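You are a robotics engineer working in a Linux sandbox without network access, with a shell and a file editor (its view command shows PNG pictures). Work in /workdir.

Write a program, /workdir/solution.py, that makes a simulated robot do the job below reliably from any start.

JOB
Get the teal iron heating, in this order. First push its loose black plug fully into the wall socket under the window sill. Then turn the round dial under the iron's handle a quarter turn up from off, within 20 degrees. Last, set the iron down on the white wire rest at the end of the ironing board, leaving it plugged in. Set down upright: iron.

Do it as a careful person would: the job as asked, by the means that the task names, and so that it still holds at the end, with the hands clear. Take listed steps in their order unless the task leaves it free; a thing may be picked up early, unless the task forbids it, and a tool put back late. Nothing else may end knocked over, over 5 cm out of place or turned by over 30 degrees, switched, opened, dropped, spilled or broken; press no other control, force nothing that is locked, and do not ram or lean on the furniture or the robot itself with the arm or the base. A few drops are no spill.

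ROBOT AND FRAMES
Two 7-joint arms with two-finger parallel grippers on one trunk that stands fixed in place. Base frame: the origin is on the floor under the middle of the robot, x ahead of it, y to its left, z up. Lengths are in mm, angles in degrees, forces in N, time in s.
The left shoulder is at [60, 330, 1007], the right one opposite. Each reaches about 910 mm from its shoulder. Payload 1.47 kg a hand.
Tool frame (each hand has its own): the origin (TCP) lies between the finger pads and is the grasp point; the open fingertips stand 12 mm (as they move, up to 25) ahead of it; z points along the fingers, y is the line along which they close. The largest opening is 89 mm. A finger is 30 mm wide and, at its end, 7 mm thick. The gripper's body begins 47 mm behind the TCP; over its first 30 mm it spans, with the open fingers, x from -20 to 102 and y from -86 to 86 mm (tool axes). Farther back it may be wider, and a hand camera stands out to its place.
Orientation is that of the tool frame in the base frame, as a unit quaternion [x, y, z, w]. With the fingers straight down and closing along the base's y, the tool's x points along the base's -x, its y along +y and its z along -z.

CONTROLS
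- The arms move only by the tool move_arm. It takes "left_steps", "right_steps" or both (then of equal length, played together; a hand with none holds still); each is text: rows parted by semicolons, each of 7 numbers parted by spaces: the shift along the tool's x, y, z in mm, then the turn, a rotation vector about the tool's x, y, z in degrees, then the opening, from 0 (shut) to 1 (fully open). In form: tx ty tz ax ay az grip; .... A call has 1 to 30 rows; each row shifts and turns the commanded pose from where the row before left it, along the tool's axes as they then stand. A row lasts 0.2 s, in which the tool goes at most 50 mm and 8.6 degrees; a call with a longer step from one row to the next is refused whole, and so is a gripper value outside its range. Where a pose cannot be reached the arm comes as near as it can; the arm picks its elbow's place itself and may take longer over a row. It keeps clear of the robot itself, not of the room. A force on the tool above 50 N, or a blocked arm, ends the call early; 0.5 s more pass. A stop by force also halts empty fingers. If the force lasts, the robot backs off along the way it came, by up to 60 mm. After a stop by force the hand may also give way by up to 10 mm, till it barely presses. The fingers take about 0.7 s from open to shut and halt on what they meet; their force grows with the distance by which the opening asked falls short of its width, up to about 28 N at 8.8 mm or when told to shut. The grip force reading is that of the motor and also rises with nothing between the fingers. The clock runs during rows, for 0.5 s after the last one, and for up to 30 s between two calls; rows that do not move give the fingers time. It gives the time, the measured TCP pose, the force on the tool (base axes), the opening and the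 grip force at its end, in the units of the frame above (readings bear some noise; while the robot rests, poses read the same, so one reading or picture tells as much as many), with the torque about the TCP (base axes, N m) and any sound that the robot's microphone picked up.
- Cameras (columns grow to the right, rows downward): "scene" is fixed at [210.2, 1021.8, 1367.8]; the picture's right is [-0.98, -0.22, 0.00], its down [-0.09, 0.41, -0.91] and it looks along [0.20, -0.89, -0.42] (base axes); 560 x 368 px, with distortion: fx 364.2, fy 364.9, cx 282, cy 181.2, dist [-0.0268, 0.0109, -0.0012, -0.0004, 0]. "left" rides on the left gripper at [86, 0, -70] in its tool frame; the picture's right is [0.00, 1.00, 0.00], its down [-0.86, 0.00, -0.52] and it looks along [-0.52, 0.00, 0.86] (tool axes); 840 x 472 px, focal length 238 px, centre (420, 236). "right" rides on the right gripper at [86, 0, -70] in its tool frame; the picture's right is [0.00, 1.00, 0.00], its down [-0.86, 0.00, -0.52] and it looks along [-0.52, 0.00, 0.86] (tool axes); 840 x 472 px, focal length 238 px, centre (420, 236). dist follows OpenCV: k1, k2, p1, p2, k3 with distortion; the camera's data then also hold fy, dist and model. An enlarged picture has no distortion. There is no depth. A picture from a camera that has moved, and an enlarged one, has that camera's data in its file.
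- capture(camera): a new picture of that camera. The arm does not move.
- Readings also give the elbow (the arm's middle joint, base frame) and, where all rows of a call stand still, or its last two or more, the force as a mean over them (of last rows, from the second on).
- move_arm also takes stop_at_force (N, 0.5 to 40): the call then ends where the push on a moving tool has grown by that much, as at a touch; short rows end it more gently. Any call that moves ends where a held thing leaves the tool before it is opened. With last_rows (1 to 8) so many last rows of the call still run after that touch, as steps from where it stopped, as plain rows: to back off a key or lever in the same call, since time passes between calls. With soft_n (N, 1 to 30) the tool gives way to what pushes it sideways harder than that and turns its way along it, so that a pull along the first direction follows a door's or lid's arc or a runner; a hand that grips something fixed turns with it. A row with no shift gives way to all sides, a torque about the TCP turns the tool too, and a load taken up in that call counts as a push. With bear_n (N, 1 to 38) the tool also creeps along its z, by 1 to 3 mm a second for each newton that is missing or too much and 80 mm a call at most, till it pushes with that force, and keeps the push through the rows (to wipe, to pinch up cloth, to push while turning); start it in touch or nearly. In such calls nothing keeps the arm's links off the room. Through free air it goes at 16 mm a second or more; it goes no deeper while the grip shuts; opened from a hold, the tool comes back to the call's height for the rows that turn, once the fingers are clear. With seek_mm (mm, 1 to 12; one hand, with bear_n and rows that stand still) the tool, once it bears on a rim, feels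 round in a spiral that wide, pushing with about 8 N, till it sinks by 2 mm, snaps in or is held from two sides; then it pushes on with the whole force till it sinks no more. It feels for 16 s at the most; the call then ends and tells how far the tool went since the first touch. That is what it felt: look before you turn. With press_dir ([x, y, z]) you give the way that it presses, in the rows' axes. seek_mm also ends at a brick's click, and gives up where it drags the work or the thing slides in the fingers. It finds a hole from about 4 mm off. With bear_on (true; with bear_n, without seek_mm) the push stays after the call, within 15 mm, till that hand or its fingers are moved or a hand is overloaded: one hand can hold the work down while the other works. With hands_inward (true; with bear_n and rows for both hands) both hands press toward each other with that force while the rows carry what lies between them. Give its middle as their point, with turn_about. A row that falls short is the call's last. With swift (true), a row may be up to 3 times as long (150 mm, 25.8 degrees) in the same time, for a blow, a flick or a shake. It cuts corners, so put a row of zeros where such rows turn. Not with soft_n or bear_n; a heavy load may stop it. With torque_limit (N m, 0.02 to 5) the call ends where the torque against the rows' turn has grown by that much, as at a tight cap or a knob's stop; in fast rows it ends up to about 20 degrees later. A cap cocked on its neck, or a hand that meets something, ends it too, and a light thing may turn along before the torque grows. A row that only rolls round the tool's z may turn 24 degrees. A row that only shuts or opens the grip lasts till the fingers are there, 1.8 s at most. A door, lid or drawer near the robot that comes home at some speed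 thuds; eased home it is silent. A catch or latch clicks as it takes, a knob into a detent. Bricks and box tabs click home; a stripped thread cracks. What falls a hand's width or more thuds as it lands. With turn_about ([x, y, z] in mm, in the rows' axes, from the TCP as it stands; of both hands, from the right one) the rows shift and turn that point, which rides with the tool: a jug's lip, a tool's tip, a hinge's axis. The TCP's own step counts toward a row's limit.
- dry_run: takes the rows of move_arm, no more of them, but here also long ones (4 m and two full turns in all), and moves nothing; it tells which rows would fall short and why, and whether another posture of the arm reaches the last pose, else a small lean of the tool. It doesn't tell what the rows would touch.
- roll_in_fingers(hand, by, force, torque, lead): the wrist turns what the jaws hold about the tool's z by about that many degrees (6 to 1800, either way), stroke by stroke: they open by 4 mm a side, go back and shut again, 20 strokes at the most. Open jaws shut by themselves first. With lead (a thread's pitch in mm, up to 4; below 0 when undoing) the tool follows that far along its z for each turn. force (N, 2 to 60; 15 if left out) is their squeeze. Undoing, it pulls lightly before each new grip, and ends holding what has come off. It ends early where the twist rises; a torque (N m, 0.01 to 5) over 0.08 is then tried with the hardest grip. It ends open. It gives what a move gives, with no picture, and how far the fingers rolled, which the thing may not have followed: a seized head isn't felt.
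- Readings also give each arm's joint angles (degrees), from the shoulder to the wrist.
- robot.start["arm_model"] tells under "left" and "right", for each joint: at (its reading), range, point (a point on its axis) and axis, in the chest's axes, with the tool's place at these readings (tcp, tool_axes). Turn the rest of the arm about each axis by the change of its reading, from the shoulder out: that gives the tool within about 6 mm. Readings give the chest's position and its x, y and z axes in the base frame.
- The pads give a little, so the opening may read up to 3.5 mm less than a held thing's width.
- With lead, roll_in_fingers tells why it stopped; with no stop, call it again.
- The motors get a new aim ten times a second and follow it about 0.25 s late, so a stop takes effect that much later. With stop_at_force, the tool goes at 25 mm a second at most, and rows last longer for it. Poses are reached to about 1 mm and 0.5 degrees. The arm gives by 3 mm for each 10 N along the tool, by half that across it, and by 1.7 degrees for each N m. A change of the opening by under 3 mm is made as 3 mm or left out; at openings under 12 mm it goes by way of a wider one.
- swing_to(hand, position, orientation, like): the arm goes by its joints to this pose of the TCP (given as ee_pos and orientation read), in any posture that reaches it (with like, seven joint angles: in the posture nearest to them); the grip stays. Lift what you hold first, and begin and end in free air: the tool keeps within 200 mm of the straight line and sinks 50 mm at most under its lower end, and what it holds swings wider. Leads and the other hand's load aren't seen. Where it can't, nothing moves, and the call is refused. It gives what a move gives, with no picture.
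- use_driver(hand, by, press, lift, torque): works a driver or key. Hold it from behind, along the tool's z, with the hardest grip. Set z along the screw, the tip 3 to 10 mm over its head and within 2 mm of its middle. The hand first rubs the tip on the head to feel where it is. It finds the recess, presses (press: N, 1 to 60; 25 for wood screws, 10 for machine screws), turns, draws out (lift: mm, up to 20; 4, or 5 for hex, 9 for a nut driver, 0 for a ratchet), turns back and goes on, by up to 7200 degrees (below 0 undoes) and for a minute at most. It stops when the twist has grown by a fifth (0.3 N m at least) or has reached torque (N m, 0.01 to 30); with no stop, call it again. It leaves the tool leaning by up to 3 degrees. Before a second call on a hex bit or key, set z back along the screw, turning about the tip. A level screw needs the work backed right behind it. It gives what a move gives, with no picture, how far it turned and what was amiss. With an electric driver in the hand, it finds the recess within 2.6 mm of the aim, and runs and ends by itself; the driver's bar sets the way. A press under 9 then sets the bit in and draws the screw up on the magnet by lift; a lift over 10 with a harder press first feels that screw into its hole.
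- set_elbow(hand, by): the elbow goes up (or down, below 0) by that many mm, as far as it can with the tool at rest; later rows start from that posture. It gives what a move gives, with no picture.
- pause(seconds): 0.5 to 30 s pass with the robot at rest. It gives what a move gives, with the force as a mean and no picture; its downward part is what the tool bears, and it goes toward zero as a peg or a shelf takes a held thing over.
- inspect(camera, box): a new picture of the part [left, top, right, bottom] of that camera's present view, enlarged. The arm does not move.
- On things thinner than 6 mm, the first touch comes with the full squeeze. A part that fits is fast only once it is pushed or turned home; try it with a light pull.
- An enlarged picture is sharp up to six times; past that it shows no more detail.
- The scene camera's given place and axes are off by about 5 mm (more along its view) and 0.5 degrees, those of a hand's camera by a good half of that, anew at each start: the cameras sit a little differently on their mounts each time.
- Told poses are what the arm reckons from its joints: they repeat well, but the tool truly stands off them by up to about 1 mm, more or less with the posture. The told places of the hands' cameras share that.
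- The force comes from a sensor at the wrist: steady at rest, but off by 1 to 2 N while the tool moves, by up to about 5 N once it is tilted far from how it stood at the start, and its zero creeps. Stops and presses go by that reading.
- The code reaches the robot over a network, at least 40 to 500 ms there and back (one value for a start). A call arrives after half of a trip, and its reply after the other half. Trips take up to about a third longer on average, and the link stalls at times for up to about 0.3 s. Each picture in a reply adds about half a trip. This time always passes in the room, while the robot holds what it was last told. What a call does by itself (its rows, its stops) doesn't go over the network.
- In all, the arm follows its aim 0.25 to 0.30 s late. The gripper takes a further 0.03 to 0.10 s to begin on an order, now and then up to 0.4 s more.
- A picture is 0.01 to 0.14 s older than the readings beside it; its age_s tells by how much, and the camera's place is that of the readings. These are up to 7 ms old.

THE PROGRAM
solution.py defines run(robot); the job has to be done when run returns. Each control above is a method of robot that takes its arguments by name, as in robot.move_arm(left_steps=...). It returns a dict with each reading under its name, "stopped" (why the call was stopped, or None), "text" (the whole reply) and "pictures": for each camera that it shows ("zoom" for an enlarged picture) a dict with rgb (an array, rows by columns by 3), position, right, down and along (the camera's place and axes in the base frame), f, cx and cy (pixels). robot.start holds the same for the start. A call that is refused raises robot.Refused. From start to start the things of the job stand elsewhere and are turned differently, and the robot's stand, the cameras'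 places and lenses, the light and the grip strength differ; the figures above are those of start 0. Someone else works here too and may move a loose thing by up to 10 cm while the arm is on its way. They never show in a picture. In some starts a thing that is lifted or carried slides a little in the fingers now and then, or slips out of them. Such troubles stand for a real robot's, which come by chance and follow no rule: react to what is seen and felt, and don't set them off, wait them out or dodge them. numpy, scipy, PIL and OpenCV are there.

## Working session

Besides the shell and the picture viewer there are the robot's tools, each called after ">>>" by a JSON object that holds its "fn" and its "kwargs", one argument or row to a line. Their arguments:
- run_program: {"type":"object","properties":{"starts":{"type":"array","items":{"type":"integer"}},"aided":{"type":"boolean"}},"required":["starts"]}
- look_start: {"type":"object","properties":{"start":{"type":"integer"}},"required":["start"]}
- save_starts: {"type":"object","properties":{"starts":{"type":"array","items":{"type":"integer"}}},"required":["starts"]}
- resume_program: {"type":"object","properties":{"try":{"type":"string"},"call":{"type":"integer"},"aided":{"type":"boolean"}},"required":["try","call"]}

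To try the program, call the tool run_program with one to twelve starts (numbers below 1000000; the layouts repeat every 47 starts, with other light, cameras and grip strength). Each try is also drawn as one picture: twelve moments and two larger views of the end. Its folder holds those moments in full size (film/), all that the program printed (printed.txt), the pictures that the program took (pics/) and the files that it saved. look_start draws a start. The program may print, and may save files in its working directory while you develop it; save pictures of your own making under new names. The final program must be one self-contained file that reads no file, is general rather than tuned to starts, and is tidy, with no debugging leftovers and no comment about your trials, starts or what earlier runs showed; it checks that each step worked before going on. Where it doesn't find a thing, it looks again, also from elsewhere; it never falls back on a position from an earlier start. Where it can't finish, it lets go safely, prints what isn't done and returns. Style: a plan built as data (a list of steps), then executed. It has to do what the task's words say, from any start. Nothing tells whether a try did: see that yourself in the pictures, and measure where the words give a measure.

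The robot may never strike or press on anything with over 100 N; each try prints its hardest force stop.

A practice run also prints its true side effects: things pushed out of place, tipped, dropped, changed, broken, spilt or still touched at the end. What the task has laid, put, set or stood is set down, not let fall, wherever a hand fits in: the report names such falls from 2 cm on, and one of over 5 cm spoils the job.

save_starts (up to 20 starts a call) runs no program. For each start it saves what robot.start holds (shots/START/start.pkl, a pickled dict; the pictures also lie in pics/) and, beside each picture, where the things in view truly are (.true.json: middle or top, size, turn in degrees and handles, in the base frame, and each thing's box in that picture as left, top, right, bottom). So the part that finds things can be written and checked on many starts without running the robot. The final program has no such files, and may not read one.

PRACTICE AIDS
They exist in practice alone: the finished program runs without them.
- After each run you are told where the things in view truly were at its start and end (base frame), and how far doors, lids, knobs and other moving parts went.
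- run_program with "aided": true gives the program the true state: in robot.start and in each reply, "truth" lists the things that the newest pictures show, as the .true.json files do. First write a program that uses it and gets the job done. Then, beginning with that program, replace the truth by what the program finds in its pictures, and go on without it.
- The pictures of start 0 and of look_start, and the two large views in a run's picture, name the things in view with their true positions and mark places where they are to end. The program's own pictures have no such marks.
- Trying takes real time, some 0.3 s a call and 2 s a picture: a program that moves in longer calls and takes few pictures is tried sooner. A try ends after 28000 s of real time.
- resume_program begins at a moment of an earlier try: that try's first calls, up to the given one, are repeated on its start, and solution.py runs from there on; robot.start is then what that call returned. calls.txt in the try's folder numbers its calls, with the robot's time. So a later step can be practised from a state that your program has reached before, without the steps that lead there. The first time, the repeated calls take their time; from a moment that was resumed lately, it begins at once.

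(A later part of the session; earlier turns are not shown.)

```bash
cd /workdir; cat dev/src/70_job.py
```

```text
# ---------------------------------------------------------------- the job

INSERTION_PITCHES = (22, 16, 28)   # how far the tool leans down from the plug's pins as it plugs in
PLUG_GRASP_DEPTH = 20.5            # from the TCP to the plug's middle
PLUG_LYING_TILTS = (28, 70)        # as it rests on its pins and boot, and from where it tips back to that
CORD_CLEARANCES = (150, 260)       # heights at which the cord under a held plug clears the board's edge
LINE_UP = 35.0                     # how far short of home the plug is lined up with the holes
CORD_PULL, FIRM_PUSH = 10.0, 44.0  # N
HANDLE_GRASP = np.array([10.0, 0, 129])
CARRY_HEIGHT = 18.0
QUARTER_TURN, STROKE = 90.0, 23.0


def plug_hold(pitch, camera_side):
    """The tool's pose in the plug's frame, with the fingers closing along the row of pins."""
    axes = turn(-pitch * X) @ axes_along(-Z, camera_side * Y)
    return Pose(0 * X, axes).ahead(-PLUG_GRASP_DEPTH)


def end_hold(side, camera_side):
    """The tool's pose in the plug's frame, with the fingers closing on its ends, beside the boot."""
    axes = axes_along([-side, 0, -1], camera_side * np.array([-side, 0, 1.0]))
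    return Pose(np.array([0, 0, 2.0]), axes).ahead(-7 - fingertip(PLUG_LENGTH))


def rear_hold(hold):
    """The same hold, with the fingertips just behind the plug's middle."""
    return hold.shifted((2.5 - hold.of(fingertip(PLUG_WIDTH) * Z)[2]) * Z)


def hold_width(hold):
    return PLUG_WIDTH if abs(hold.axes[0, 1]) > 0.7 else PLUG_LENGTH


def seated_tool(socket, hold):
    """The tool's pose, camera uppermost, once the plug that it holds by `hold` is home."""
    poses = [socket @ SEATED @ Pose(0 * X, turn(roll * Z)) @ hold for roll in (0, 180)]
    return max(poses, key=lambda pose: pose.axes[2, 0])


def is_firm(hold):
    """Whether this hold has enough of the plug's body between the pads, with the fingertips behind its front."""
    tip = hold.of(fingertip(PLUG_WIDTH) * Z)
    return -hold.axes[2, 2] > 0.7 and -9 < tip[2] < 5 and abs(tip[1]) < 15


def cord_under_fingers(cord, pose, opening):
    """How many points of the cord the fingers would press down or trap on their way along the tool to `pose`."""
    x, y, z = pose.local(cord).T
    return np.count_nonzero((abs(x) < 17) & (abs(abs(y) - opening / 2) < 9) & (z < fingertip(opening)))


def passes_reel(way, reel, cord_margin):
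    """Whether the iron keeps clear of the reel on this way, and so does the cord that stands out from its nose."""
    poses = divided(way, 15, 6)
    cord = np.array([turn(-bend * Z) @ (-reach * X) for reach in (200, 260, 320) for bend in (0, 15, 30, 45)])
    cord_gaps = [norm((pose.of(cord) - reel)[:, :2]).min() for pose in way[:1] + poses]
    return (min(iron_distance(pose, reel + 20 * Z) for pose in poses) > 28
            and min(cord_gaps) > min(cord_margin, cord_gaps[0] - 10))


def parking_place(arm):
    return arm.shoulder * [1, 1.3, 1] + [240, 0, 240]


def is_parked(arm):
    return norm(arm.pose.place - parking_place(arm)) < 20


class Job:
    def __init__(self, robot):
        readings = dict(robot.start)
        self.left, self.right = self.arms = [Arm(robot, side, readings) for side in ("left", "right")]
        self.room = Room()
        self.overviews = [arm.first_view for arm in self.arms]
        self.overviews_taken = 0
        self.lying = None              # how the plug lay before it was taken up
        self.cord_loop = None          # where the cord passes behind the reel, if it does
        self.failed_approach = None    # the last way of reaching round the plug, unless it gave a hold
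        self.plug_hold = None          # the arm that holds the plug, and its tool's pose in the plug's frame
        self.iron_hold = None          # the same for the iron
        self.gap = None                # how far the plug stands out of the socket, if it is in it
        self.plug_pressed = False      # whether it has since snapped in, or been pressed on its back
        self.snaps_before = 0
        self.rolls = [0, -50, 50]      # ways of bringing it up, which let its cord fall differently
        self.dial = None

    # ---- moving and looking

    def travel(self, arm, goal, heights=TRAVEL_HEIGHTS, **options):
        if self.room.travel(arm, [(goal, [], 0)], heights, **options) is None:
            raise Trouble(f"the {arm.side} hand finds no way")

    def park(self, arm):
        if not is_parked(arm):
            arm.asked = FULL_OPENING
            choices = [(Pose(parking_place(arm), facing_down(way)), [], 0) for way in range(0, 360, 45)]
            if self.room.travel(arm, choices) is None:
                raise Trouble(f"the {arm.side} hand finds no way up")

    def use(self, arm):
        """Make room for this arm."""
        self.park(self.left if arm is self.right else self.right)

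    def nearest_arm(self, point):
        return min(self.arms, key=lambda arm: norm(point - arm.shoulder))

    def look(self, arm, target, radius, eyes, count, whole=False):
        """Pictures of what lies within `radius` of `target`, from the first `count` of `eyes` within reach."""
        self.use(arm)
        arm.asked, views = FULL_OPENING, []
        for eye in eyes:
            around = target + np.vstack([circle(share * radius, count=12) for share in (0.15, 0.4, 0.7)])
            shares = [(pose, arm.would_see(pose, around)) for pose in camera_poses(eye, target)]
            if self.room.travel(arm, [(pose, [], 400 * (1 - share)) for pose, share in shares if share > 0.8]) is not None:
                views.append(arm.view() if whole else arm.view(target, radius))
            if len(views) == count:
                return views
        raise Trouble(f"the {arm.side} hand finds too few places to look from")

    def overview(self):
        """Wide pictures of the board from both hands, from other places each time."""
        views, self.overviews = self.overviews, None
        if views is None:
            self.overviews_taken += 1
            ahead, aside, up = ((330, 150, 1280), (420, 220, 1250), (270, 190, 1330))[self.overviews_taken % 3]
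            for arm in sorted(self.arms, key=is_parked):
                arm.asked = FULL_OPENING
                side = np.sign(arm.shoulder[1])
                self.travel(arm, Pose(np.array([ahead, side * aside, up]), facing_down(180 + 15 * side)))
            views = [arm.view() for arm in self.arms]
        return views

    # ---- finding the way about

    def knows_room(self):
        return self.room.socket is not None

    def survey(self):
        room = self.room
        if room.board is None:
            views = self.overview()
            iron = find_iron(views)
            board = iron and find_board(views, iron)
            if board is None:
                raise Trouble("the iron on its board was not seen")
            room.iron, room.board = find_iron(views, board.place[2]) or iron, board
            room.reel = find_reel(views, board)
            self.overviews = views
        for arm, along in ((self.left, 80), (self.left, 330), (self.right, -250)):
            target = room.board.of([500, along, 20])
            eyes = [room.board.of([130, along + aside, 250]) for aside in (150, -50, 50, -150)]
            for guess in socket_places(self.look(arm, target, 100, eyes, 2, whole=True), room.board):
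                room.socket = fit_socket([arm.view(guess.place, 70)], guess, 8)
                if room.socket:
                    return
        raise Trouble("no socket was seen")

    def iron_leaves_room(self):
        """Whether the iron stands clear of where the wrist has to go for the socket."""
        way = self.way_in(seated_tool(self.room.socket, plug_hold(min(INSERTION_PITCHES) - 2, 1)))
        centres, radii = hand_balls(PLUG_WIDTH)
        return (iron_distance(self.room.iron, np.array([pose.of(centres) for pose in way])) - radii).min() > 3

    def shift_iron_aside(self):
        self.locate_iron()
        lifted = self.room.iron.shifted(CARRY_HEIGHT * Z)
        ways = [([lifted, lifted.shifted(-100 * self.room.board.axes[:, 1])], 0)]
        if not any(self.carry_iron(arm, ways, 0) for arm in (self.right, self.left)):
            raise Trouble("the iron is out of reach")
        self.overviews = None

    # ---- the plug

    def plug_is_home(self):
        socket, self.gap = self.room.socket, None
        eyes = [socket.of([aside, 170, out]) for out, aside in ((210, -130), (230, 10), (260, -200), (300, -60))]
        views = self.look(self.left, socket.place, 60, eyes, 2)
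        if socket_is_taken(views, socket):
            found = plug_gap(views, socket)
        else:
            socket = fit_socket(views, socket, 5)
            found = socket and (socket, None)
        if found is None:
            raise Trouble("the socket does not show clearly")
        self.room.socket, self.gap = found
        return self.gap is not None and self.gap < (2.2 if self.plug_pressed else 0.3)

    def plug_in(self):
        """Get the plug home from wherever it is. One that stays partly out when pressed is drawn and put in anew."""
        if self.gap is None:
            plug, cord = self.locate_plug()
            arm = self.plugging_arm()
            if not self.pick_plug(arm, plug, cord, self.insertion_holds(arm)):
                return self.relay_plug(plug, cord)
        elif not self.plug_pressed:
            return self.press_plug()
        else:
            self.draw_plug()
        for _ in range(5):
            if not self.can_insert(*self.plug_hold):
                self.regrasp_plug()
            elif self.insert_plug():
                return
        raise Trouble("the plug keeps shifting or fouling its cord")

    def can_push_to(self, arm, pose, bend=LEAST_BEND - 2):
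        """Whether the arm reaches out to `pose` with its elbow bent, on top and clear of things."""
        angles, miss, joints = arm.linkage.reaching_out(pose)
        return miss < 1 and angles[3] > bend and self.room.forearm_clearance([joints])[0] > 0

    def pushing_room(self, arm, pose):
        """How far past `pose` the arm can push towards the wall."""
        depths = np.arange(21, -13, -1.5)
        return next((depth for depth in depths if self.can_push_to(arm, self.off_wall(pose, -depth))), -np.inf)

    def can_insert(self, arm, hold):
        """Whether the arm gets the pins well into the socket by this hold, under the sill and over the board."""
        seated = seated_tool(self.room.socket, hold)
        return (is_firm(hold) and seated.axes[2, 2] < -0.17 and self.pushing_room(arm, seated) > -9
                and self.room.clearance(self.way_in(seated), PLUG_WIDTH + 16).min() > -8)

    def way_in(self, seated):
        return divided([self.before_socket(seated), self.off_wall(seated, LINE_UP), seated], 20, 10)

    def insertion_holds(self, arm):
        """The holds by which this arm can insert the plug, each with its cost."""
        holds = []
        for pitch in INSERTION_PITCHES:
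            if self.can_insert(arm, plug_hold(pitch, 1)):
                room = self.pushing_room(arm, seated_tool(self.room.socket, plug_hold(pitch, 1)))
                cost = 3 * abs(pitch - INSERTION_PITCHES[0]) + 5 * max(14 - room, 0)
                holds += [(plug_hold(side * pitch, side), cost) for side in (1, -1)]
        return holds

    def plugging_arm(self):
        for arm in self.arms:
            if self.insertion_holds(arm):
                return arm
        raise Trouble("the socket is out of reach")

    def off_wall(self, pose, by):
        return pose.shifted(by * self.room.socket.axes[:, 2])

    def before_socket(self, pose):
        return self.off_wall(pose, 90).shifted(130 * Z)

    def face_socket(self, arm, pose, roll=0):
        """Bring the hand before the socket, turned as at `pose`. It tips up over the board, rolled by `roll`."""
        board = self.room.board
        above = board.of([90, board.local(pose.place)[1], 250])
        self.travel(arm, Pose(above, facing_down(heading(pose.axes[:, 2]) - roll)), CORD_CLEARANCES, stride=35)
        arm.swing_out(Pose(above, pose.axes @ turn(roll * Z)))
        arm.go([self.before_socket(pose)], stride=30)

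    def leave_socket(self, arm):
        clear = self.off_wall(arm.aim, LINE_UP)
        if arm.angles[3] < LEAST_BEND - 6:
            arm.swing_out(clear)
        arm.go([clear, self.before_socket(arm.aim)], stride=25)

    def locate_plug(self):
        """The plug's pose, and points of the cord next to it."""
        room, overviews = self.room, self.overview()
        self.cord_loop = None if room.reel is None else cord_behind_reel(overviews, room.board, room.reel)
        for near in plug_places(overviews, room.board, room.loose_distance):
            arm = self.left if norm((near - self.left.shoulder)[:2]) < 690 else self.right
            bearings = heading(arm.shoulder - near) + np.array([70, 0, -70, 35, -35, 110, -110])
            views = self.look(arm, near, 55, ring(near, bearings, 190, 235), 3)
            plug, merit = fit_plug(views, near, room.level)
            if merit > 0.45:
                return plug, cord_by_plug(views, plug)
        raise Trouble("the plug was not seen")

    def usable_holds(self, plug, holds):
        """Those of `holds` that leave the hand clear of things and above the plug, the easiest first."""
        tilts = [np.degrees(np.arccos(-(plug @ hold).axes[2, 2])) for hold, _ in holds]
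        return sorted([(hold, cost + 2 * tilt) for (hold, cost), tilt in zip(holds, tilts)
                       if tilt < 65 and self.room.clearance([plug @ hold], hold_width(hold) + 12)[0] > 0],
                      key=lambda entry: entry[1])

    def pick_plug(self, arm, plug, cord, holds):
        """Take up the plug by the easiest of `holds`. False if the arm can manage none of them."""
        holds = self.usable_holds(plug, holds)
        if not holds:
            return False
        self.use(arm)
        arm.asked = hold_width(holds[0][0]) + 12
        chosen = self.room.travel(arm, [((plug @ hold).ahead(-55), [plug @ hold, (plug @ hold).shifted(80 * Z)], cost)
                                        for hold, cost in holds])
        if chosen is None:
            return False
        seen = fit_outline([arm.view(plug.place, 45)], trace_plug, plug, (4, 3, 2, 1.5, 1.2), (3, 3, 3, 3, 3, 3))
        if seen.marks.mean() < 0.35 or max(seen.pose.gap(plug)) > 7:
            raise Trouble("the plug has moved")
        self.lying = seen.pose
        self.reach_round_plug(arm, cord, holds[chosen][0])
        self.lift_plug(arm, holds[chosen][0])
        self.failed_approach = None
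        if self.cord_loop is not None:
            self.lift_cord_over_reel(arm)
        return True

    def reach_round_plug(self, arm, cord, hold):
        """Bring the fingers round the plug from above or, where the cord is in the way, from its free end."""
        grasp, sideways = self.lying @ hold, unit(np.cross(Z, self.lying.axes[:, 0]))
        beyond = grasp.shifted(np.copysign(50, sideways @ self.lying.axes[:, 1]) * sideways)
< truncated lines 308-404 >
...ide in (1, -1) for pitch in range(-135, 136, 15)]
        by_ends = [(end_hold(side, camera_side), 0) for side in (1, -1) for camera_side in (1, -1)]
        if not any(self.pick_plug(arm, plug, cord, holds) for holds in (across, by_ends) for arm in self.arms):
            raise Trouble("the plug lies out of reach")
        self.lay_plug(as_before=False)

    def regrasp_plug(self):
        """Set the plug down, loosen the fingers round it and take it anew, as it is to be plugged in."""
        arm, hold = self.plug_hold
        self.lower_plug()
        self.release_plug(8)
        expected = arm.pose @ hold.inverse()
        plug = fit_held_plug(arm.view(expected.place, 45), expected) or expected
        for hold, _ in self.usable_holds(plug, self.insertion_holds(arm)):
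            if arm.pose.gap(plug @ hold)[1] < 60 and arm.reaches([plug @ hold]):
                arm.go([plug @ hold], swing=5, stop_at_force=8)
                return self.lift_plug(arm, hold)
        raise Trouble("the plug could not be taken anew")

    def insert_plug(self):
        """Push the held plug in and let go of it. False if it has shifted in the fingers or its cord is in the way."""
        arm = self.plug_hold[0]
        self.face_socket(arm, seated_tool(self.room.socket, self.plug_hold[1]), self.rolls[0])
        for higher in (0, 4, -4, 0):
            seated = self.line_up_plug(arm)
            if seated is None:
                self.leave_socket(arm)
                return False
            unloaded, self.snaps_before, self.plug_pressed = arm.force, arm.snaps_heard, False
            if self.start_pins(arm, seated.shifted(higher * Z)):
                if self.pushing_room(arm, seated) < 8:
                    self.grip_farther_back(arm)
                self.push_home(arm, unloaded)
                self.release_plug(16)
                self.leave_socket(arm)
                return True
        raise Trouble("the pins did not find the holes")

    def line_up_plug(self, arm):
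        """Bring the held plug before the holes by sight. Gives the tool's pose with the plug home, or None."""
        room = self.room
        seated = seated_tool(room.socket, self.plug_hold[1])
        for _ in range(4):
            arm.go([self.off_wall(seated, LINE_UP)], stride=25)
            view = self.see_held_plug(65, room.socket.place)
            room.socket = fit_socket([view], room.socket, 1.5) or room.socket
            if not self.can_insert(*self.plug_hold):
                return None
            aimed, seated = seated, seated_tool(room.socket, self.plug_hold[1])
            if max(aimed.gap(seated)) < 1.2:
                break
        plug = arm.pose @ self.plug_hold[1].inverse()
        if len(self.rolls) > 1 and plug.axes[2, 1] > 0 and cord_over_pins(view, plug):
            self.rolls.pop(0)
            return None
        return seated

    def start_pins(self, arm, seated):
        """Feel the pins into the holes, as far as they go easily. False if they stay outside."""
        out = self.room.socket.axes[:, 2]
        arm.go([self.off_wall(seated, PIN_LENGTH + 5)], stride=10)
        arm.move([self.off_wall(seated, 9)], stop_at_force=6)
        if (arm.pose.place - seated.place) @ out > PIN_LENGTH - 6:
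            arm.stay(3, bear_n=12, seek_mm=6, press_dir=(-out @ arm.pose.axes).tolist())
        depth = (arm.pose.place - seated.place) @ out
        if 4 < depth < PIN_LENGTH - 6:
            arm.move([self.off_wall(arm.aim, 3 - depth)], stop_at_force=16)
        return depth < PIN_LENGTH - 6

    def grip_farther_back(self, arm):
        """While the socket holds the plug, take it by its rear, so that the arm has more reach to push with."""
        hold = rear_hold(self.plug_hold[1])
        back = hold.place[2] - self.plug_hold[1].place[2]
        arm.lean(arm.pose)
        self.release_plug(8)
        arm.go([self.off_wall(arm.aim, back)])
        self.grip_plug(arm, hold)

    def push_home(self, arm, unloaded):
        """Push the plug on until it snaps in, easing the hand sideways so that the push stays straight."""
        out = self.room.socket.axes[:, 2]
        for _ in range(18):
            force = arm.force - unloaded
            push = force @ out
            goal = arm.aimed.shifted(0.2 * (force - push * out) - np.clip(0.2 * (FIRM_PUSH + 3 - push), 0, 2) * out)
            if (arm.snaps_heard > self.snaps_before or push > FIRM_PUSH
                    or not self.can_push_to(arm, goal, LEAST_BEND - 7) or arm.lean(goal)):
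                break
        self.plug_pressed |= arm.snaps_heard > self.snaps_before
        arm.lean(arm.pose)

    def reach_to_plug(self, hold, opening):
        """Bring the hand to `hold` on the plug in the socket, or to where it touches. Gives the arm and its idle force."""
        arm, goal = self.plugging_arm(), self.off_wall(seated_tool(self.room.socket, hold), self.gap)
        self.use(arm)
        arm.asked = opening
        self.face_socket(arm, goal)
        arm.go([self.off_wall(goal, 20)], stride=25)
        unloaded = arm.force
        arm.move([goal], stop_at_force=8)
        return arm, unloaded

    def press_plug(self):
        """Push on the middle of the back of a plug that is partly in, with the upper edges of both fingertips."""
        axes = plug_hold(INSERTION_PITCHES[1], 1).axes
        arm, unloaded = self.reach_to_plug(Pose(PLUG_FRONT * Z - axes @ [14, 0, fingertip(12)], axes), 12)
        self.snaps_before, self.plug_pressed = arm.snaps_heard, True
        self.push_home(arm, unloaded)
        self.leave_socket(arm)

    def draw_plug(self):
        hold = plug_hold(INSERTION_PITCHES[1], 1)
        arm, _ = self.reach_to_plug(hold, PLUG_WIDTH + 12)
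        self.grip_plug(arm, hold)
        self.rolls = self.rolls[1:] or [0]
        arm.go([self.off_wall(arm.aim, PIN_LENGTH + 5)], stop_at_force=35)
        self.leave_socket(arm)

    # ---- the iron

    def locate_iron(self):
        """Find the iron anew. Gives the pictures of it, which also show its dial."""
        room = self.room
        for _ in range(3):
            middle = room.iron.of([5, 0, 75])
            bearings = heading(room.iron.axes[:, 0]) + np.array([90, -90, 60, -60, 120, -120])
            views = self.look(self.nearest_arm(middle), middle, 170, ring(middle, bearings, 215, 190), 2)
            iron = find_iron(views)
            if iron is not None and max(iron.gap(room.iron)) < 25:
                room.iron = iron
                return views
            room.iron = iron or find_iron(self.overview()) or room.iron
        raise Trouble("the iron was not seen standing on its sole")

    def reach_over_iron(self, arm, choices):
        """Bring the open fingers over the handle by the easiest of `choices`, each (grasp, poses to follow, cost).

        Gives that choice's number and the iron as it stands there, or None if none is within reach.
        """
        room = self.room
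        self.use(arm)
        height = room.iron.place[2] + 172 + fingertip(arm.asked)
        chosen = room.travel(arm, [(grasp.shifted((height - grasp.place[2]) * Z), [grasp, *then], cost)
                                   for grasp, then, cost in choices])
        if chosen is None:
            return None
        seen = fit_outline([arm.view()], trace_iron, room.iron, (5, 3, 2, 1.5), (1, 4, 0.5, 0.01, 0.01, 2))
        if seen.marks.mean() < 0.3 or max(seen.pose.gap(room.iron)) > 6:
            raise Trouble("the iron has moved")
        return chosen, seen.pose

    def dial_is_set(self):
        views = self.locate_iron()
        self.dial = dial_angle(views, self.room.iron)
        if self.dial is None:
            raise Trouble("the dial's pointer was not seen")
        return abs(self.dial - QUARTER_TURN) < 10

    def turn_dial(self):
        """Straddle the handle, pinch the dial's rim and turn it in strokes that stay clear of the handle."""
        room, width = self.room, 2 * DIAL_RADIUS
        holds = [Pose(DIAL + (fingertip(width) + 2) * Z, facing_down(way)) for way in (0, 180)]
        choices = [(room.iron @ hold, [room.iron @ hold @ Pose(0 * X, turn(roll * Z)) for roll in (-15, 15)], cost)
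                   for hold, cost in zip(holds, (0, 60))]
        for arm in sorted(self.arms, key=lambda arm: norm(room.iron.place - arm.shoulder)):
            arm.asked = width + 11
            reached = self.reach_over_iron(arm, choices)
            if reached:
                break
        else:
            raise Trouble("the dial is out of reach")
        grasp = reached[1] @ holds[reached[0]]
        above = grasp.shifted((arm.pose.place[2] - grasp.place[2]) * Z)
        arm.move([above, grasp.shifted(-9 * Z)], stop_at_force=4)
        touch = arm.pose.place[2] - grasp.place[2]
        if touch > 4:
            raise Trouble("the fingers met something above the dial")
        grasp = grasp.shifted((max(touch, -7) + 3) * Z)
        remaining = QUARTER_TURN - self.dial
        strokes = int(np.ceil(abs(remaining) / STROKE - 0.1))
        before, after = (grasp @ Pose(0 * X, turn(way * remaining / strokes / 2 * Z)) for way in (-1, 1))
        for _ in range(strokes):
            arm.go([before], swing=6)
            arm.grip(width - 3.5)
            if arm.opening < width - 3:
                raise Trouble("the fingers missed the dial")
            arm.go([after], swing=4)
            arm.grip(width + 9)
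        arm.go([grasp, above], stride=30)

    def iron_is_resting(self):
        def on_rest():
            off = abs(self.room.board.local(self.room.iron.place) - REST)
            return (off < [30, 16, 8]).all() and abs(self.room.iron.axes[:, 0] @ self.room.board.axes[:, 1]) < 0.2

        if on_rest() or self.dial is None:
            self.locate_iron()
        self.dial = None
        return on_rest()

    def carry_ways(self, goal, cord_margin, turned=1.0):
        """Ways for the iron to `goal` (in the board's frame) that pass the reel, each with its cost.

        The nose is first swung towards the wall, by way of the side on which the cord runs to the socket.
        """
        room = self.room
        start = room.board.inverse() @ room.iron
        swing = -turned * ((heading(-start.axes[:, 0]) + 110) % 360 - 110)
        ways = []
        for back, lane, lift in itertools.product((0, 70, 140), (60, 95, 0, -60, -95), (CARRY_HEIGHT, 50)):
            lifted = Pose(np.r_[start.place[:2], lift], start.axes)
            way = [lifted] + [Pose(lifted.place - back * Y, turn(share * swing * Z) @ start.axes)
                              for share in np.linspace(0, 1, int(abs(swing) / 25) + 2)]
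            stages = (lane, way[-1].place[1] + 150), (lane, goal[1] - 130)
            way += [Pose(np.array([x, y, lift]), way[-1].axes) for x, y in stages if way[-1].place[1] < y < goal[1] - 100]
            way = [room.board @ pose for pose in way + [Pose(np.r_[goal[:2], lift], way[-1].axes)]]
            if room.reel is None or passes_reel(way, room.reel, cord_margin):
                ways.append((way, 5 * (lift - CARRY_HEIGHT) + abs(lane - 60) / 10 + back / 5 + 200 * (1 - turned)))
        return sorted(ways, key=lambda entry: entry[1])[:2]

    def rest_iron(self):
        """Carry the iron to the rest or, where only the right hand reaches it, first to the middle of the board."""
        room = self.room
        rest = room.board.of(REST)
        eyes = ring(rest, heading(-room.board.axes[:, 1]) + np.array([0, -40, 40]), 130, 280)
        views = self.look(self.left, rest, 160, eyes, 1, whole=True)
        board = fit_rest(views, room.board)
        if board is None:
            raise Trouble("the rest was not seen")
        room.board = board
        middle = board.local([board.place[0] + 40, -20, room.level])
        for cord_margin in (55, 0):
            if self.carry_iron(self.left, self.carry_ways(REST, cord_margin), REST[2]):
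                return
            ways = [way for turned in (1, 0.7, 0.4) for way in self.carry_ways(middle, cord_margin, turned)]
            if self.carry_iron(self.right, ways, 0):
                return
        raise Trouble("the iron is out of reach")

    def carry_iron(self, arm, ways, depth):
        """Carry the iron along the easiest of `ways` and set it down. False if the arm can manage none."""
        room = self.room
        choices = [(Pose(HANDLE_GRASP, facing_down(camera)), way, cost) for camera in (0, 180) for way, cost in ways]
        arm.asked = 2 * HANDLE_RADIUS + 36
        reached = self.reach_over_iron(arm, [(room.iron @ hold, [pose @ hold for pose in way], cost)
                                             for hold, way, cost in choices])
        if reached is None:
            return False
        hold, way, _ = choices[reached[0]]
        grasp = reached[1] @ hold
        arm.go([grasp.shifted((arm.pose.place[2] - grasp.place[2]) * Z), grasp], stop_at_force=6)
        arm.grip(0)
        if abs(arm.opening - 2 * HANDLE_RADIUS) > 4:
            raise Trouble("the fingers did not close on the handle")
        unloaded = arm.force[2]
        self.iron_hold = arm, hold, unloaded
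        arm.go([grasp.shifted((way[0].place[2] - room.iron.place[2]) * Z)], stride=8)
        arm.go([pose @ hold for pose in way[1:]], stride=20, swing=5)
        self.set_iron_down()
        if abs(room.iron.place[2] - room.level - depth) > 12:
            raise Trouble("the iron did not come down where it should")
        return True

    def set_iron_down(self):
        """Lower the held iron until it bears no more on the fingers, and let it go."""
        arm, hold, unloaded = self.iron_hold
        arm.move([arm.aim.shifted(-75 * Z)], stop_at_force=7)
        arm.stay(10, bear_n=float(np.clip(unloaded - arm.force[2] + 3, 3, 20)))
        self.room.iron = arm.pose @ hold.inverse()
        arm.grip(2 * HANDLE_RADIUS + 30)
        self.iron_hold = None
        arm.go([arm.aim.shifted(90 * Z)], stride=25)

    # ---- ending

    def is_stuck(self):
        return sum(arm.times_blocked for arm in self.arms) > 2

    def hands_are_clear(self):
        return all(is_parked(arm) for arm in self.arms)

    def park_hands(self):
        for arm in self.arms:
            self.park(arm)

    def let_go(self):
        """Put down what is held and take the hands away from the things."""
        if self.iron_hold and self.iron_hold[0].opening > HANDLE_RADIUS:
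            self.set_iron_down()
        if self.plug_hold and self.plug_hold[0].opening > PLUG_WIDTH - 10:
            self.lay_plug()
        if self.iron_hold:
            self.room.iron = self.iron_hold[0].pose @ self.iron_hold[1].inverse()
        self.iron_hold = self.plug_hold = self.dial = None
        for arm in self.arms:
            arm.guard = {}
            if self.room.clearance([arm.pose], arm.opening)[0] < 30:
                arm.grip(min(max(arm.opening + 10, 50), FULL_OPENING))
                arm.move([arm.aim.ahead(-100)], stride=20)
```

```bash
cd /workdir; sed -n 300,410p dev/src/70_job.py; cat dev/src/80_plan.py
```

```text
        if self.cord_loop is not None:
            self.lift_cord_over_reel(arm)
        return True

    def reach_round_plug(self, arm, cord, hold):
        """Bring the fingers round the plug from above or, where the cord is in the way, from its free end."""
        grasp, sideways = self.lying @ hold, unit(np.cross(Z, self.lying.axes[:, 0]))
        beyond = grasp.shifted(np.copysign(50, sideways @ self.lying.axes[:, 1]) * sideways)
        from_above = cord_under_fingers(cord, grasp, arm.asked) + 100 * (self.failed_approach == "from above")
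        from_end = cord_under_fingers(cord, beyond, 0) + 100 * (self.failed_approach == "from its end") + 5
        if (from_end < from_above and hold_width(hold) == PLUG_WIDTH
                and self.room.clearance([beyond], arm.asked)[0] > 0 and arm.reaches([beyond.ahead(-40), beyond])):
            self.failed_approach, arm.asked = "from its end", 0
            arm.go([beyond.ahead(-40)], stride=12)
            arm.go([beyond], stop_at_force=8)
            arm.grip(PLUG_WIDTH + 10)
            arm.go([grasp], stop_at_force=8)
        else:
            self.failed_approach = "from above"
            arm.go([grasp.ahead(-35), grasp], stop_at_force=8)

    def grip_plug(self, arm, hold):
        arm.grip(0)
        if abs(arm.opening - hold_width(hold)) > 2.5:
            raise Trouble("the fingers did not close on the plug")
        self.plug_hold, arm.guard = (arm, hold), {"stop_at_force": CORD_PULL}

    def release_plug(self, play):
        """Open the fingers to `play` more than the plug's width."""
        arm, hold = self.plug_hold
        arm.grip(hold_width(hold) + play)
        self.plug_hold, arm.guard = None, {}

    def lift_plug(self, arm, hold):
        self.grip_plug(arm, hold)
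        arm.go([arm.aim.shifted(80 * Z)], stride=25)
        if hold_width(hold) == PLUG_WIDTH:
            self.see_held_plug()

    def lift_cord_over_reel(self, arm):
        """Peel the cord off the board where it runs round the reel, and bring it down on the iron's side."""
        room = self.room
        for foot in (self.cord_loop, room.reel - 200 * room.board.axes[:, 1]):
            choices = [(Pose(np.r_[foot[:2], room.level + height], facing_down(heading(arm.aim.axes[:, 0]) + roll)),
                        [], 2 * (420 - height)) for height in (420, 360) for roll in (0, -45, 45)]
            room.travel(arm, choices, heights=[0], stride=25)

    def see_held_plug(self, radius=45, beside=None):
        """Measure how the plug sits in the fingers. Gives the picture, which also shows `beside`."""
        arm, hold = self.plug_hold
        if arm.opening < PLUG_WIDTH - 10:
            raise Trouble("the plug slipped out")
        expected = arm.pose @ hold.inverse()
        view = arm.view(expected.place if beside is None else (2 * expected.place + beside) / 3, radius)
        plug = fit_held_plug(view, expected)
        if plug is None:
            raise Trouble("the plug does not show clearly in the fingers")
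        self.plug_hold = arm, plug.inverse() @ arm.pose
        hide_plug(view, plug)
        return view

    def lying_poses(self, as_before):
        """Groups of poses in which to lay the plug: as it lay before, then pins down on free spots near by."""
        room = self.room
        if as_before and board_margin(room.board.local(self.lying.place)) > 25:
            yield [self.lying]
        spots = board_spots(room.board, 30, 80, 20)
        spots = spots[room.loose_distance(spots) > 90]
        for tilt in PLUG_LYING_TILTS:
            for spot in sorted(spots, key=lambda spot: norm(spot - self.lying.place))[:28:9]:
                poses = [Pose(spot, turn(yaw * Z) @ turn(tilt * X)) for yaw in range(0, 360, 20)]
                yield [pose.shifted((room.level - plug_bottom(pose)) * Z) for pose in poses]

    def lower_plug(self, as_before=True):
        """Bring the held plug down on the board so that it can be taken up to be plugged in.

        It is turned as little as possible from how it lay before, since its cord would twist it back.
        """
        room, (arm, hold), plugging_arm = self.room, self.plug_hold, self.plugging_arm()
        next_holds = self.insertion_holds(plugging_arm)
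        if room.socket.local(arm.pose.place)[2] < 170:
            self.leave_socket(arm)
        for poses in self.lying_poses(as_before):
            choices = []
            for laid in filter(lambda laid: self.usable_holds(laid, [(hold, 0)]), poses):
                costs = [cost + more for next_hold, more in self.usable_holds(laid, next_holds)[:1]
                         for cost, _ in room.ways(plugging_arm, (laid @ next_hold).ahead(-55), [laid @ next_hold])]
                if costs:
                    choices.append(((laid @ hold).shifted(50 * Z), [laid @ hold], min(costs) + 3 * laid.gap(self.lying)[1]))
            chosen = room.travel(arm, choices, CORD_CLEARANCES, stride=30)
            if chosen is not None:
                arm.stay(2)
                arm.move([arm.aim.shifted(-53 * Z)], stop_at_force=6)
                return
        raise Trouble("no place to lay the plug")

    def lay_plug(self, as_before=True):
        arm = self.plug_hold[0]
        self.lower_plug(as_before)
        self.release_plug(12)
        arm.go([arm.aim.ahead(-50)], stride=20)

    def relay_plug(self, plug, cord):
        """Take up a plug that lies awkwardly in any way, and lay it better."""
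        across = [(plug_hold(pitch, side), 0) for side in (1, -1) for pitch in range(-135, 136, 15)]
        by_ends = [(end_hold(side, camera_side), 0) for side in (1, -1) for camera_side in (1, -1)]
        if not any(self.pick_plug(arm, plug, cord, holds) for holds in (across, by_ends) for arm in self.arms):
            raise Trouble("the plug lies out of reach")
        self.lay_plug(as_before=False)

    def regrasp_plug(self):
# ---------------------------------------------------------------- the plan

Step = namedtuple("Step", "name is_done action tries")

PLAN = [
    Step("find the board, the iron and the socket", Job.knows_room, Job.survey, 4),
    Step("make room before the socket", Job.iron_leaves_room, Job.shift_iron_aside, 3),
    Step("push the plug fully into the socket", Job.plug_is_home, Job.plug_in, 8),
    Step("turn the dial a quarter turn", Job.dial_is_set, Job.turn_dial, 5),
    Step("set the iron on the rest", Job.iron_is_resting, Job.rest_iron, 7),
    Step("leave the iron plugged in", Job.plug_is_home, Job.plug_in, 3),
    Step("take the hands clear", Job.hands_are_clear, Job.park_hands, 2),
]


def attempt(job, name, action):
    """Do something; after a trouble, tell of it and let go."""
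    try:
        return action(job)
    except (Trouble, job.left.robot.Refused) as trouble:
        print(f"{name}: {trouble}")
        if action is not Job.let_go:
            attempt(job, "let go", Job.let_go)
        raise Trouble from trouble


def execute(job, step):
    for tries_left in range(step.tries, -1, -1):
        try:
            if attempt(job, step.name, step.is_done):
                return True
            if tries_left:
                attempt(job, step.name, step.action)
        except Trouble:
            if job.is_stuck():
                break
    return False


def run(robot):
    job = Job(robot)
    for number, step in enumerate(PLAN):
        if not execute(job, step):
            execute(job, PLAN[-1])
            print("Not done:", "; ".join(step.name for step in PLAN[number:-1] or PLAN[-1:]))
            return
    print("Done: the iron is plugged in, turned up a quarter turn and on its rest.")
```

```bash
cd /workdir; cat dev/src/50_arm.py dev/src/60_room.py; cat dev/brief.sh
```

```text
# ---------------------------------------------------------------- the arms

PICTURE_SIZE = np.array([840, 472])
REACHING_POSTURE = np.array([30.0, 55, 0, 65, -95, 25, 105])
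LEAST_BEND = 32.0   # of the elbow's joint; from a straighter arm, the elbow may fold downwards


def between(start, goal, long_way=False, stride=120.0, swing=40.0):
    """Poses that lead from `start` to `goal`; the tool rolls the short way round or the long way."""
    tilt = np.cross(start.axes[:, 2], goal.axes[:, 2])
    tilt = unit(tilt) * np.degrees(np.arctan2(norm(tilt), start.axes[:, 2] @ goal.axes[:, 2]))
    roll = turn_vector((turn(tilt) @ start.axes).T @ goal.axes)[2]
    if long_way:
        roll -= np.copysign(360, roll)
    shift = goal.place - start.place
    count = max(1, int(np.ceil(max(norm(shift) / stride, np.hypot(norm(tilt), roll) / swing) - 0.01)))
    return [Pose(start.place + share * shift, turn(share * tilt) @ start.axes @ turn(share * roll * Z))
            for share in np.arange(1, count + 1) / count]


def divided(poses, stride, swing):
    """The way through `poses`, without the first, in steps no longer than given."""
    return [pose for start, goal in zip(poses, poses[1:]) if max(start.gap(goal)) > 0.01
            for pose in between(start, goal, False, stride, swing)]


class Linkage:
    """An arm's joints, to foresee which postures a way asks for."""

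    def __init__(self, model, chest):
        self.at, self.limits = np.array(model["at"]), np.array(model["range"]).T
        self.points, self.axes = chest + model["point"], unit(model["axis"])
        self.tool = Pose(chest + model["tcp"], np.array(model["tool_axes"]).T)

    def posed(self, angles):
        """The tool's pose, and a point and the axis of each joint."""
        frame, points, axes = Pose(0 * X, np.eye(3)), [], []
        for point, axis, change in zip(self.points, self.axes, angles - self.at):
            rotation = turn(change * axis)
            frame = frame @ Pose(point - rotation @ point, rotation)
            points.append(frame.of(point))
            axes.append(frame.axes @ axis)
        return frame @ self.tool, np.array(points), np.array(axes)

    def solve(self, angles, pose, elbow_urge=0.02):
        """The posture near `angles` that brings the tool to `pose`, how far it misses, and its elbow and wrist."""
        for _ in range(10):
            tool, points, axes = self.posed(angles)
            miss = np.r_[pose.place - tool.place, 4 * turn_vector(pose.axes @ tool.axes.T)]
            if norm(miss) < 0.5:
                break
            slopes = np.hstack([np.radians(np.cross(axes, tool.place - points)), 4 * axes])
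            wanted = np.clip(angles * [1, 1, 0, 1, 1, 1, 1], self.limits[0] + 6, self.limits[1] - 6)
            urge = 4.0 * (wanted != angles)
            urge[2] = elbow_urge
            step = np.linalg.solve(slopes @ slopes.T + np.diag(urge + 0.1), slopes @ miss + urge * (wanted - angles))
            angles = np.clip(angles + step * min(1, 25 / abs(step).max()), *self.limits)
        return angles, norm(miss), points[[3, 5]]

    def follow(self, angles, poses):
        """How awkward it is to go through `poses` (inf if out of reach), and the elbow and wrist at each."""
        strain, joints = 0.0, []
        for pose in poses:
            angles, miss, elbow_and_wrist = self.solve(angles, pose)
            if miss > 8 or angles[3] < LEAST_BEND:
                return np.inf, []
            strain = max(strain, 3 * max(abs(angles[2]) - 25, 0) + 3 * max(abs(angles[6]) - 155, 0) + 20 * miss)
            joints.append(elbow_and_wrist)
        return strain, joints

    def reaching_out(self, pose):
        """As `solve`, for a hand that points away from the robot, with the elbow on top."""
        return self.solve(REACHING_POSTURE, pose, elbow_urge=10)

    def untwisted(self, angles):
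        """As `solve`, for the tool's pose at `angles`, with the upper arm not rolled."""
        first, second, third = angles[:3]
        guess = np.r_[wrap(first + third), second * np.cos(np.radians(third)), 0, angles[3:]]
        return self.solve(guess, self.posed(angles)[0], elbow_urge=10)


class Arm:
    """One arm with its gripper and camera. `readings` is shared by both arms."""

    def __init__(self, robot, side, readings):
        self.robot, self.side, self.readings = robot, side, readings
        self.linkage = Linkage(readings["arm_model"][side], np.array(readings["chest position"]))
        self.shoulder = self.linkage.points[0]
        self.asked, self.aimed = self.opening, self.pose
        self.times_blocked = self.snaps_heard = 0
        self.guard = {}   # options for all its moves
        self.correction = camera_correction(View(readings["pictures"][side]), self.opening)[0]
        self.first_view = hand_view(readings["pictures"][side], self.correction, self.opening)

    @property
    def pose(self):
        return Pose(self.reading("ee_pos"), Rotation.from_quat(self.reading("orientation")).as_matrix())

    @property
    def aim(self):
        """The pose that the next rows start from."""
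        distance, angle = self.aimed.gap(self.pose)
        return self.aimed if distance < 2.5 and angle < 1.5 else self.pose

    @property
    def opening(self):
        return float(self.reading("grip_width"))

    @property
    def force(self):
        return self.reading("ft_force")

    @property
    def angles(self):
        return self.reading("joint angles")

    def reading(self, name):
        return np.array(self.readings[f"{self.side}_{name}"], float)

    def call(self, control, **arguments):
        reply = getattr(self.robot, control)(**arguments)
        self.readings.update(reply)
        self.times_blocked += "blocked" in (reply.get("stopped") or "")
        self.snaps_heard += "snap" in reply["text"]
        return reply

    def steps(self, poses, start=None):
        """The rows that lead from the present aim through `poses`, as an argument of a call."""
        rows = []
        for before, pose in zip([start or self.aim] + poses, poses):
            step = before.inverse() @ pose
            rows.append([*step.place, *turn_vector(step.axes), min(self.asked / FULL_OPENING, 1)])
        return {f"{self.side}_steps": "; ".join(" ".join(f"{value:.4f}" for value in row) for row in rows)}

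    def foresee(self, poses):
        return self.linkage.follow(self.angles, poses)

    def reaches(self, poses):
        try:
            return self.foresee(poses)[0] < np.inf and "fall short" not in self.robot.dry_run(**self.steps(poses[:30]))["text"]
        except self.robot.Refused:
            return False

    def move(self, poses, stride=45.0, swing=8.0, **options):
        """Go through `poses`. Gives why the arm stopped early, or None."""
        way, stopped = divided([self.aim] + poses, stride, swing), None
        while way and not stopped:
            stopped = self.play(way[:30], **{**self.guard, **options})["stopped"]
            way = divided([self.aim] + way[30:], 49, 8.5)
        return stopped

    def go(self, poses, **options):
        """Go through `poses`, where nothing should be in the way."""
        stopped = self.move(poses, **options)
        distance, angle = self.pose.gap(poses[-1])
        if stopped or distance > 12 or angle > 6:
            raise Trouble(stopped or f"the {self.side} hand fell short")

    def lean(self, goal):
        """Aim at `goal` while something holds the hand back, and let the force settle."""
        return self.play([*divided([self.aimed, goal], 10, 3), goal, goal], self.aimed)["stopped"]

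    def play(self, way, start=None, **options):
        reply = self.call("move_arm", **self.steps(way, start), **options)
        self.aimed = self.pose if reply["stopped"] or "bear_n" in options else way[-1]
        return reply

    def swing(self, goal, posture):
        """Go by the joints to `goal`, and end near `posture`."""
        self.stay()
        reply = self.call("swing_to", hand=self.side, position=goal.place.tolist(),
                          orientation=Rotation.from_matrix(goal.axes).as_quat().tolist(), like=posture.tolist())
        self.aimed = goal
        if reply["stopped"]:
            raise Trouble(reply["stopped"])

    def swing_out(self, goal):
        """Swing to a pose that points away from the robot, and end with the elbow on top."""
        self.swing(goal, self.linkage.reaching_out(goal)[0])

    def stay(self, rows=1, **options):
        return self.play([self.aim] * rows, **options)

    def grip(self, opening):
        self.asked = opening
        self.stay()

    def would_see(self, pose, points):
        """The share of `points` that the camera shows past the open fingers, with the tool at `pose`."""
        return self.first_view.shows(self.first_view.pose.of((pose @ CAMERA).local(points))).mean()

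    def view(self, point=None, radius=None):
        """A picture of the hand's camera: all of it, or enlarged round `point`."""
        self.stay()
        if point is None:
            picture = self.call("capture", camera=self.side)["pictures"][self.side]
        else:
            seen = (self.pose @ CAMERA @ self.correction).local(point)
            focal = self.first_view.f
            size = PICTURE_SIZE * np.clip(2 * radius * focal * norm(seen) / seen[2] ** 2 / PICTURE_SIZE[1], 1 / 6, 1)
            corner = np.clip(seen[:2] / seen[2] * focal + (PICTURE_SIZE - size) / 2, 0, PICTURE_SIZE - size)
            box = [int(round(value)) for value in (*corner, *(corner + size))]
            picture = self.call("inspect", camera=self.side, box=box)["pictures"]["zoom"]
        return hand_view(picture, self.correction, self.opening)


# ---------------------------------------------------------------- ways through the room

TRAVEL_HEIGHTS = (0, 130, 260)


def hand_balls(opening):
    """Centres (in the tool's frame) and radii of balls that fill out the hand."""
    tip, y = fingertip(opening), opening / 2
    balls = [[x, y + 4, tip - 8, 8] for x in (-8, 8)]
    balls += [[0, y + 6, tip - 25, 16], [0, y + 16, tip - 48, 22], [0, 45, -68, 30], [0, 25, -105, 38],
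              [0, 0, -145, 48], [0, 0, -195, 50], [0, 0, -245, 55],
              [92, 0, -80, 28], [55, 0, -85, 22], [-42, 0, -105, 24]]
    balls = np.array(balls, float)
    balls = np.vstack([balls, balls * [1, -1, 1, 1]])
    return balls[:, :3], balls[:, 3]


class Room:
    """Where the things are, as far as they have been found."""

    def __init__(self):
        self.board = self.iron = self.reel = self.socket = None

    @property
    def level(self):
        return self.board.place[2] if self.board else 0

    def loose_distance(self, points):
        """How far points are from the iron and the reel."""
        distance = iron_distance(self.iron, points)
        if self.reel is not None:
            distance = np.minimum(distance, box_distance(points - self.reel, [-15, -15, 0], [15, 15, 40]))
        return distance

    def distance(self, points):
        """How far points are from all that is known."""
        if self.board is None:
            return np.full(points.shape[:-1], np.inf)
        over = self.board.local(points)
        beside = np.maximum(-board_margin(over), 0)
        distance = np.minimum(np.where(beside > 0, np.hypot(beside, np.maximum(over[..., 2], 0)), over[..., 2]),
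                              self.loose_distance(points))
        if self.socket is not None:
            before = self.socket.local(points)
            sill = box_distance(before, [-2000, 78, -100], [2000, 2000, 30])
            distance = np.minimum(distance, np.minimum(before[..., 2], sill))
        return distance

    def clearance(self, poses, opening):
        """The least gap that the hand leaves at each pose."""
        centres, radii = hand_balls(opening)
        return (self.distance(np.array([pose.of(centres) for pose in poses])) - radii).min(1)

    def forearm_clearance(self, joints):
        """The least gap that the forearm leaves between each pair of an elbow and a wrist."""
        elbows, wrists = np.array(joints).transpose(1, 0, 2)
        return self.distance(elbows + np.linspace(0, 1, 6)[:, None, None] * (wrists - elbows)).min(0) - 55

    def ways(self, arm, goal, then=(), heights=TRAVEL_HEIGHTS):
        """Clear ways to `goal` after which the arm can go on through `then`, each with its cost.

        A way rises to the lowest of `heights` over the board that clears everything.
        """
        start, opening = arm.aim, max(arm.asked, arm.opening)
        needed = min(15, *(self.clearance([start, goal], opening) - 1))
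        found = []
        for long_way in (False, True):
            for height in heights:
                up, over = (pose.shifted(max(self.level + height - pose.place[2], 0) * Z) for pose in (start, goal))
                way = [up, *between(up, over, long_way), goal]
                if self.clearance([start] + divided([start] + way, 25, 10), opening).min() < needed:
                    continue
                strain, joints = arm.foresee(way + divided([goal, *then], 120, 40))
                if joints and self.forearm_clearance(joints).min() >= min(needed, 0):
                    found.append((strain + sum(a.gap(b)[1] for a, b in zip([start] + way, way)) / 4, way))
                break
        return found

    def untwist(self, arm):
        """Bring a rolled upper arm back, so that the elbow is on top, if there is room for that."""
        if abs(arm.angles[2]) > 25:
            posture, miss, _ = arm.linkage.untwisted(arm.angles)
            poses = [arm.linkage.posed(angles)[0] for angles in np.linspace(arm.angles, posture, 12)]
            stray = max(pose.gap(poses[0])[0] for pose in poses)
            if miss < 1 and posture[3] > LEAST_BEND and stray < min(self.clearance([arm.pose], arm.opening)[0], 120):
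                with suppress(arm.robot.Refused):
                    arm.swing(arm.aim, posture)

    def travel(self, arm, choices, heights=TRAVEL_HEIGHTS, **options):
        """Take the arm to the easiest of `choices`, each (goal, poses to follow, extra cost). Gives its number."""
        self.untwist(arm)
        ways = [(cost + extra, number, way) for number, (goal, then, extra) in enumerate(choices)
                for cost, way in self.ways(arm, goal, then, heights)]
        for _, number, way in sorted(ways, key=lambda entry: entry[0])[:6]:
            if arm.reaches(way + divided([way[-1], *choices[number][1]], 400, 90)):
                arm.go(way, **options)
                return number
        return None


def camera_poses(eye, target):
    """Tool poses, with the fingers more or less down, whose camera stands at `eye` and has `target` in view."""
    towards = target - eye
    lean = max(np.degrees(np.arccos(-unit(towards)[2])) - 38, 0) * unit(np.cross(towards, Z))
    choices = [turn(lean) @ facing_down(heading(-towards) + roll) for roll in range(-105, 106, 35)]
    return [Pose(eye - axes @ CAMERA.place, axes) for axes in choices]


def ring(centre, bearings, distance, height):
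    return [centre + distance * turn(bearing * Z) @ X + height * Z for bearing in bearings]


#!/bin/bash
# brief.sh run [from-pattern] [to-pattern]
sed -n "/${2:-overview}/,/${3:-real time}/p" /workdir/runs/$1/log.txt | cut -c1-200 | grep -v "fit in fit_socket\|^.\{0,12\} *[lr] [0-9]*  \[.*w 88\|fit_socket (\|fit in fit_rest" | sed 's/stopped in row \([0-9]*\).*the force on the tool ch.*/STOP \1/; s/stopped in row \([0-9]*\) (.* hand): the f.*/STOP \1/; s/ [0-9.]*s$//'
```

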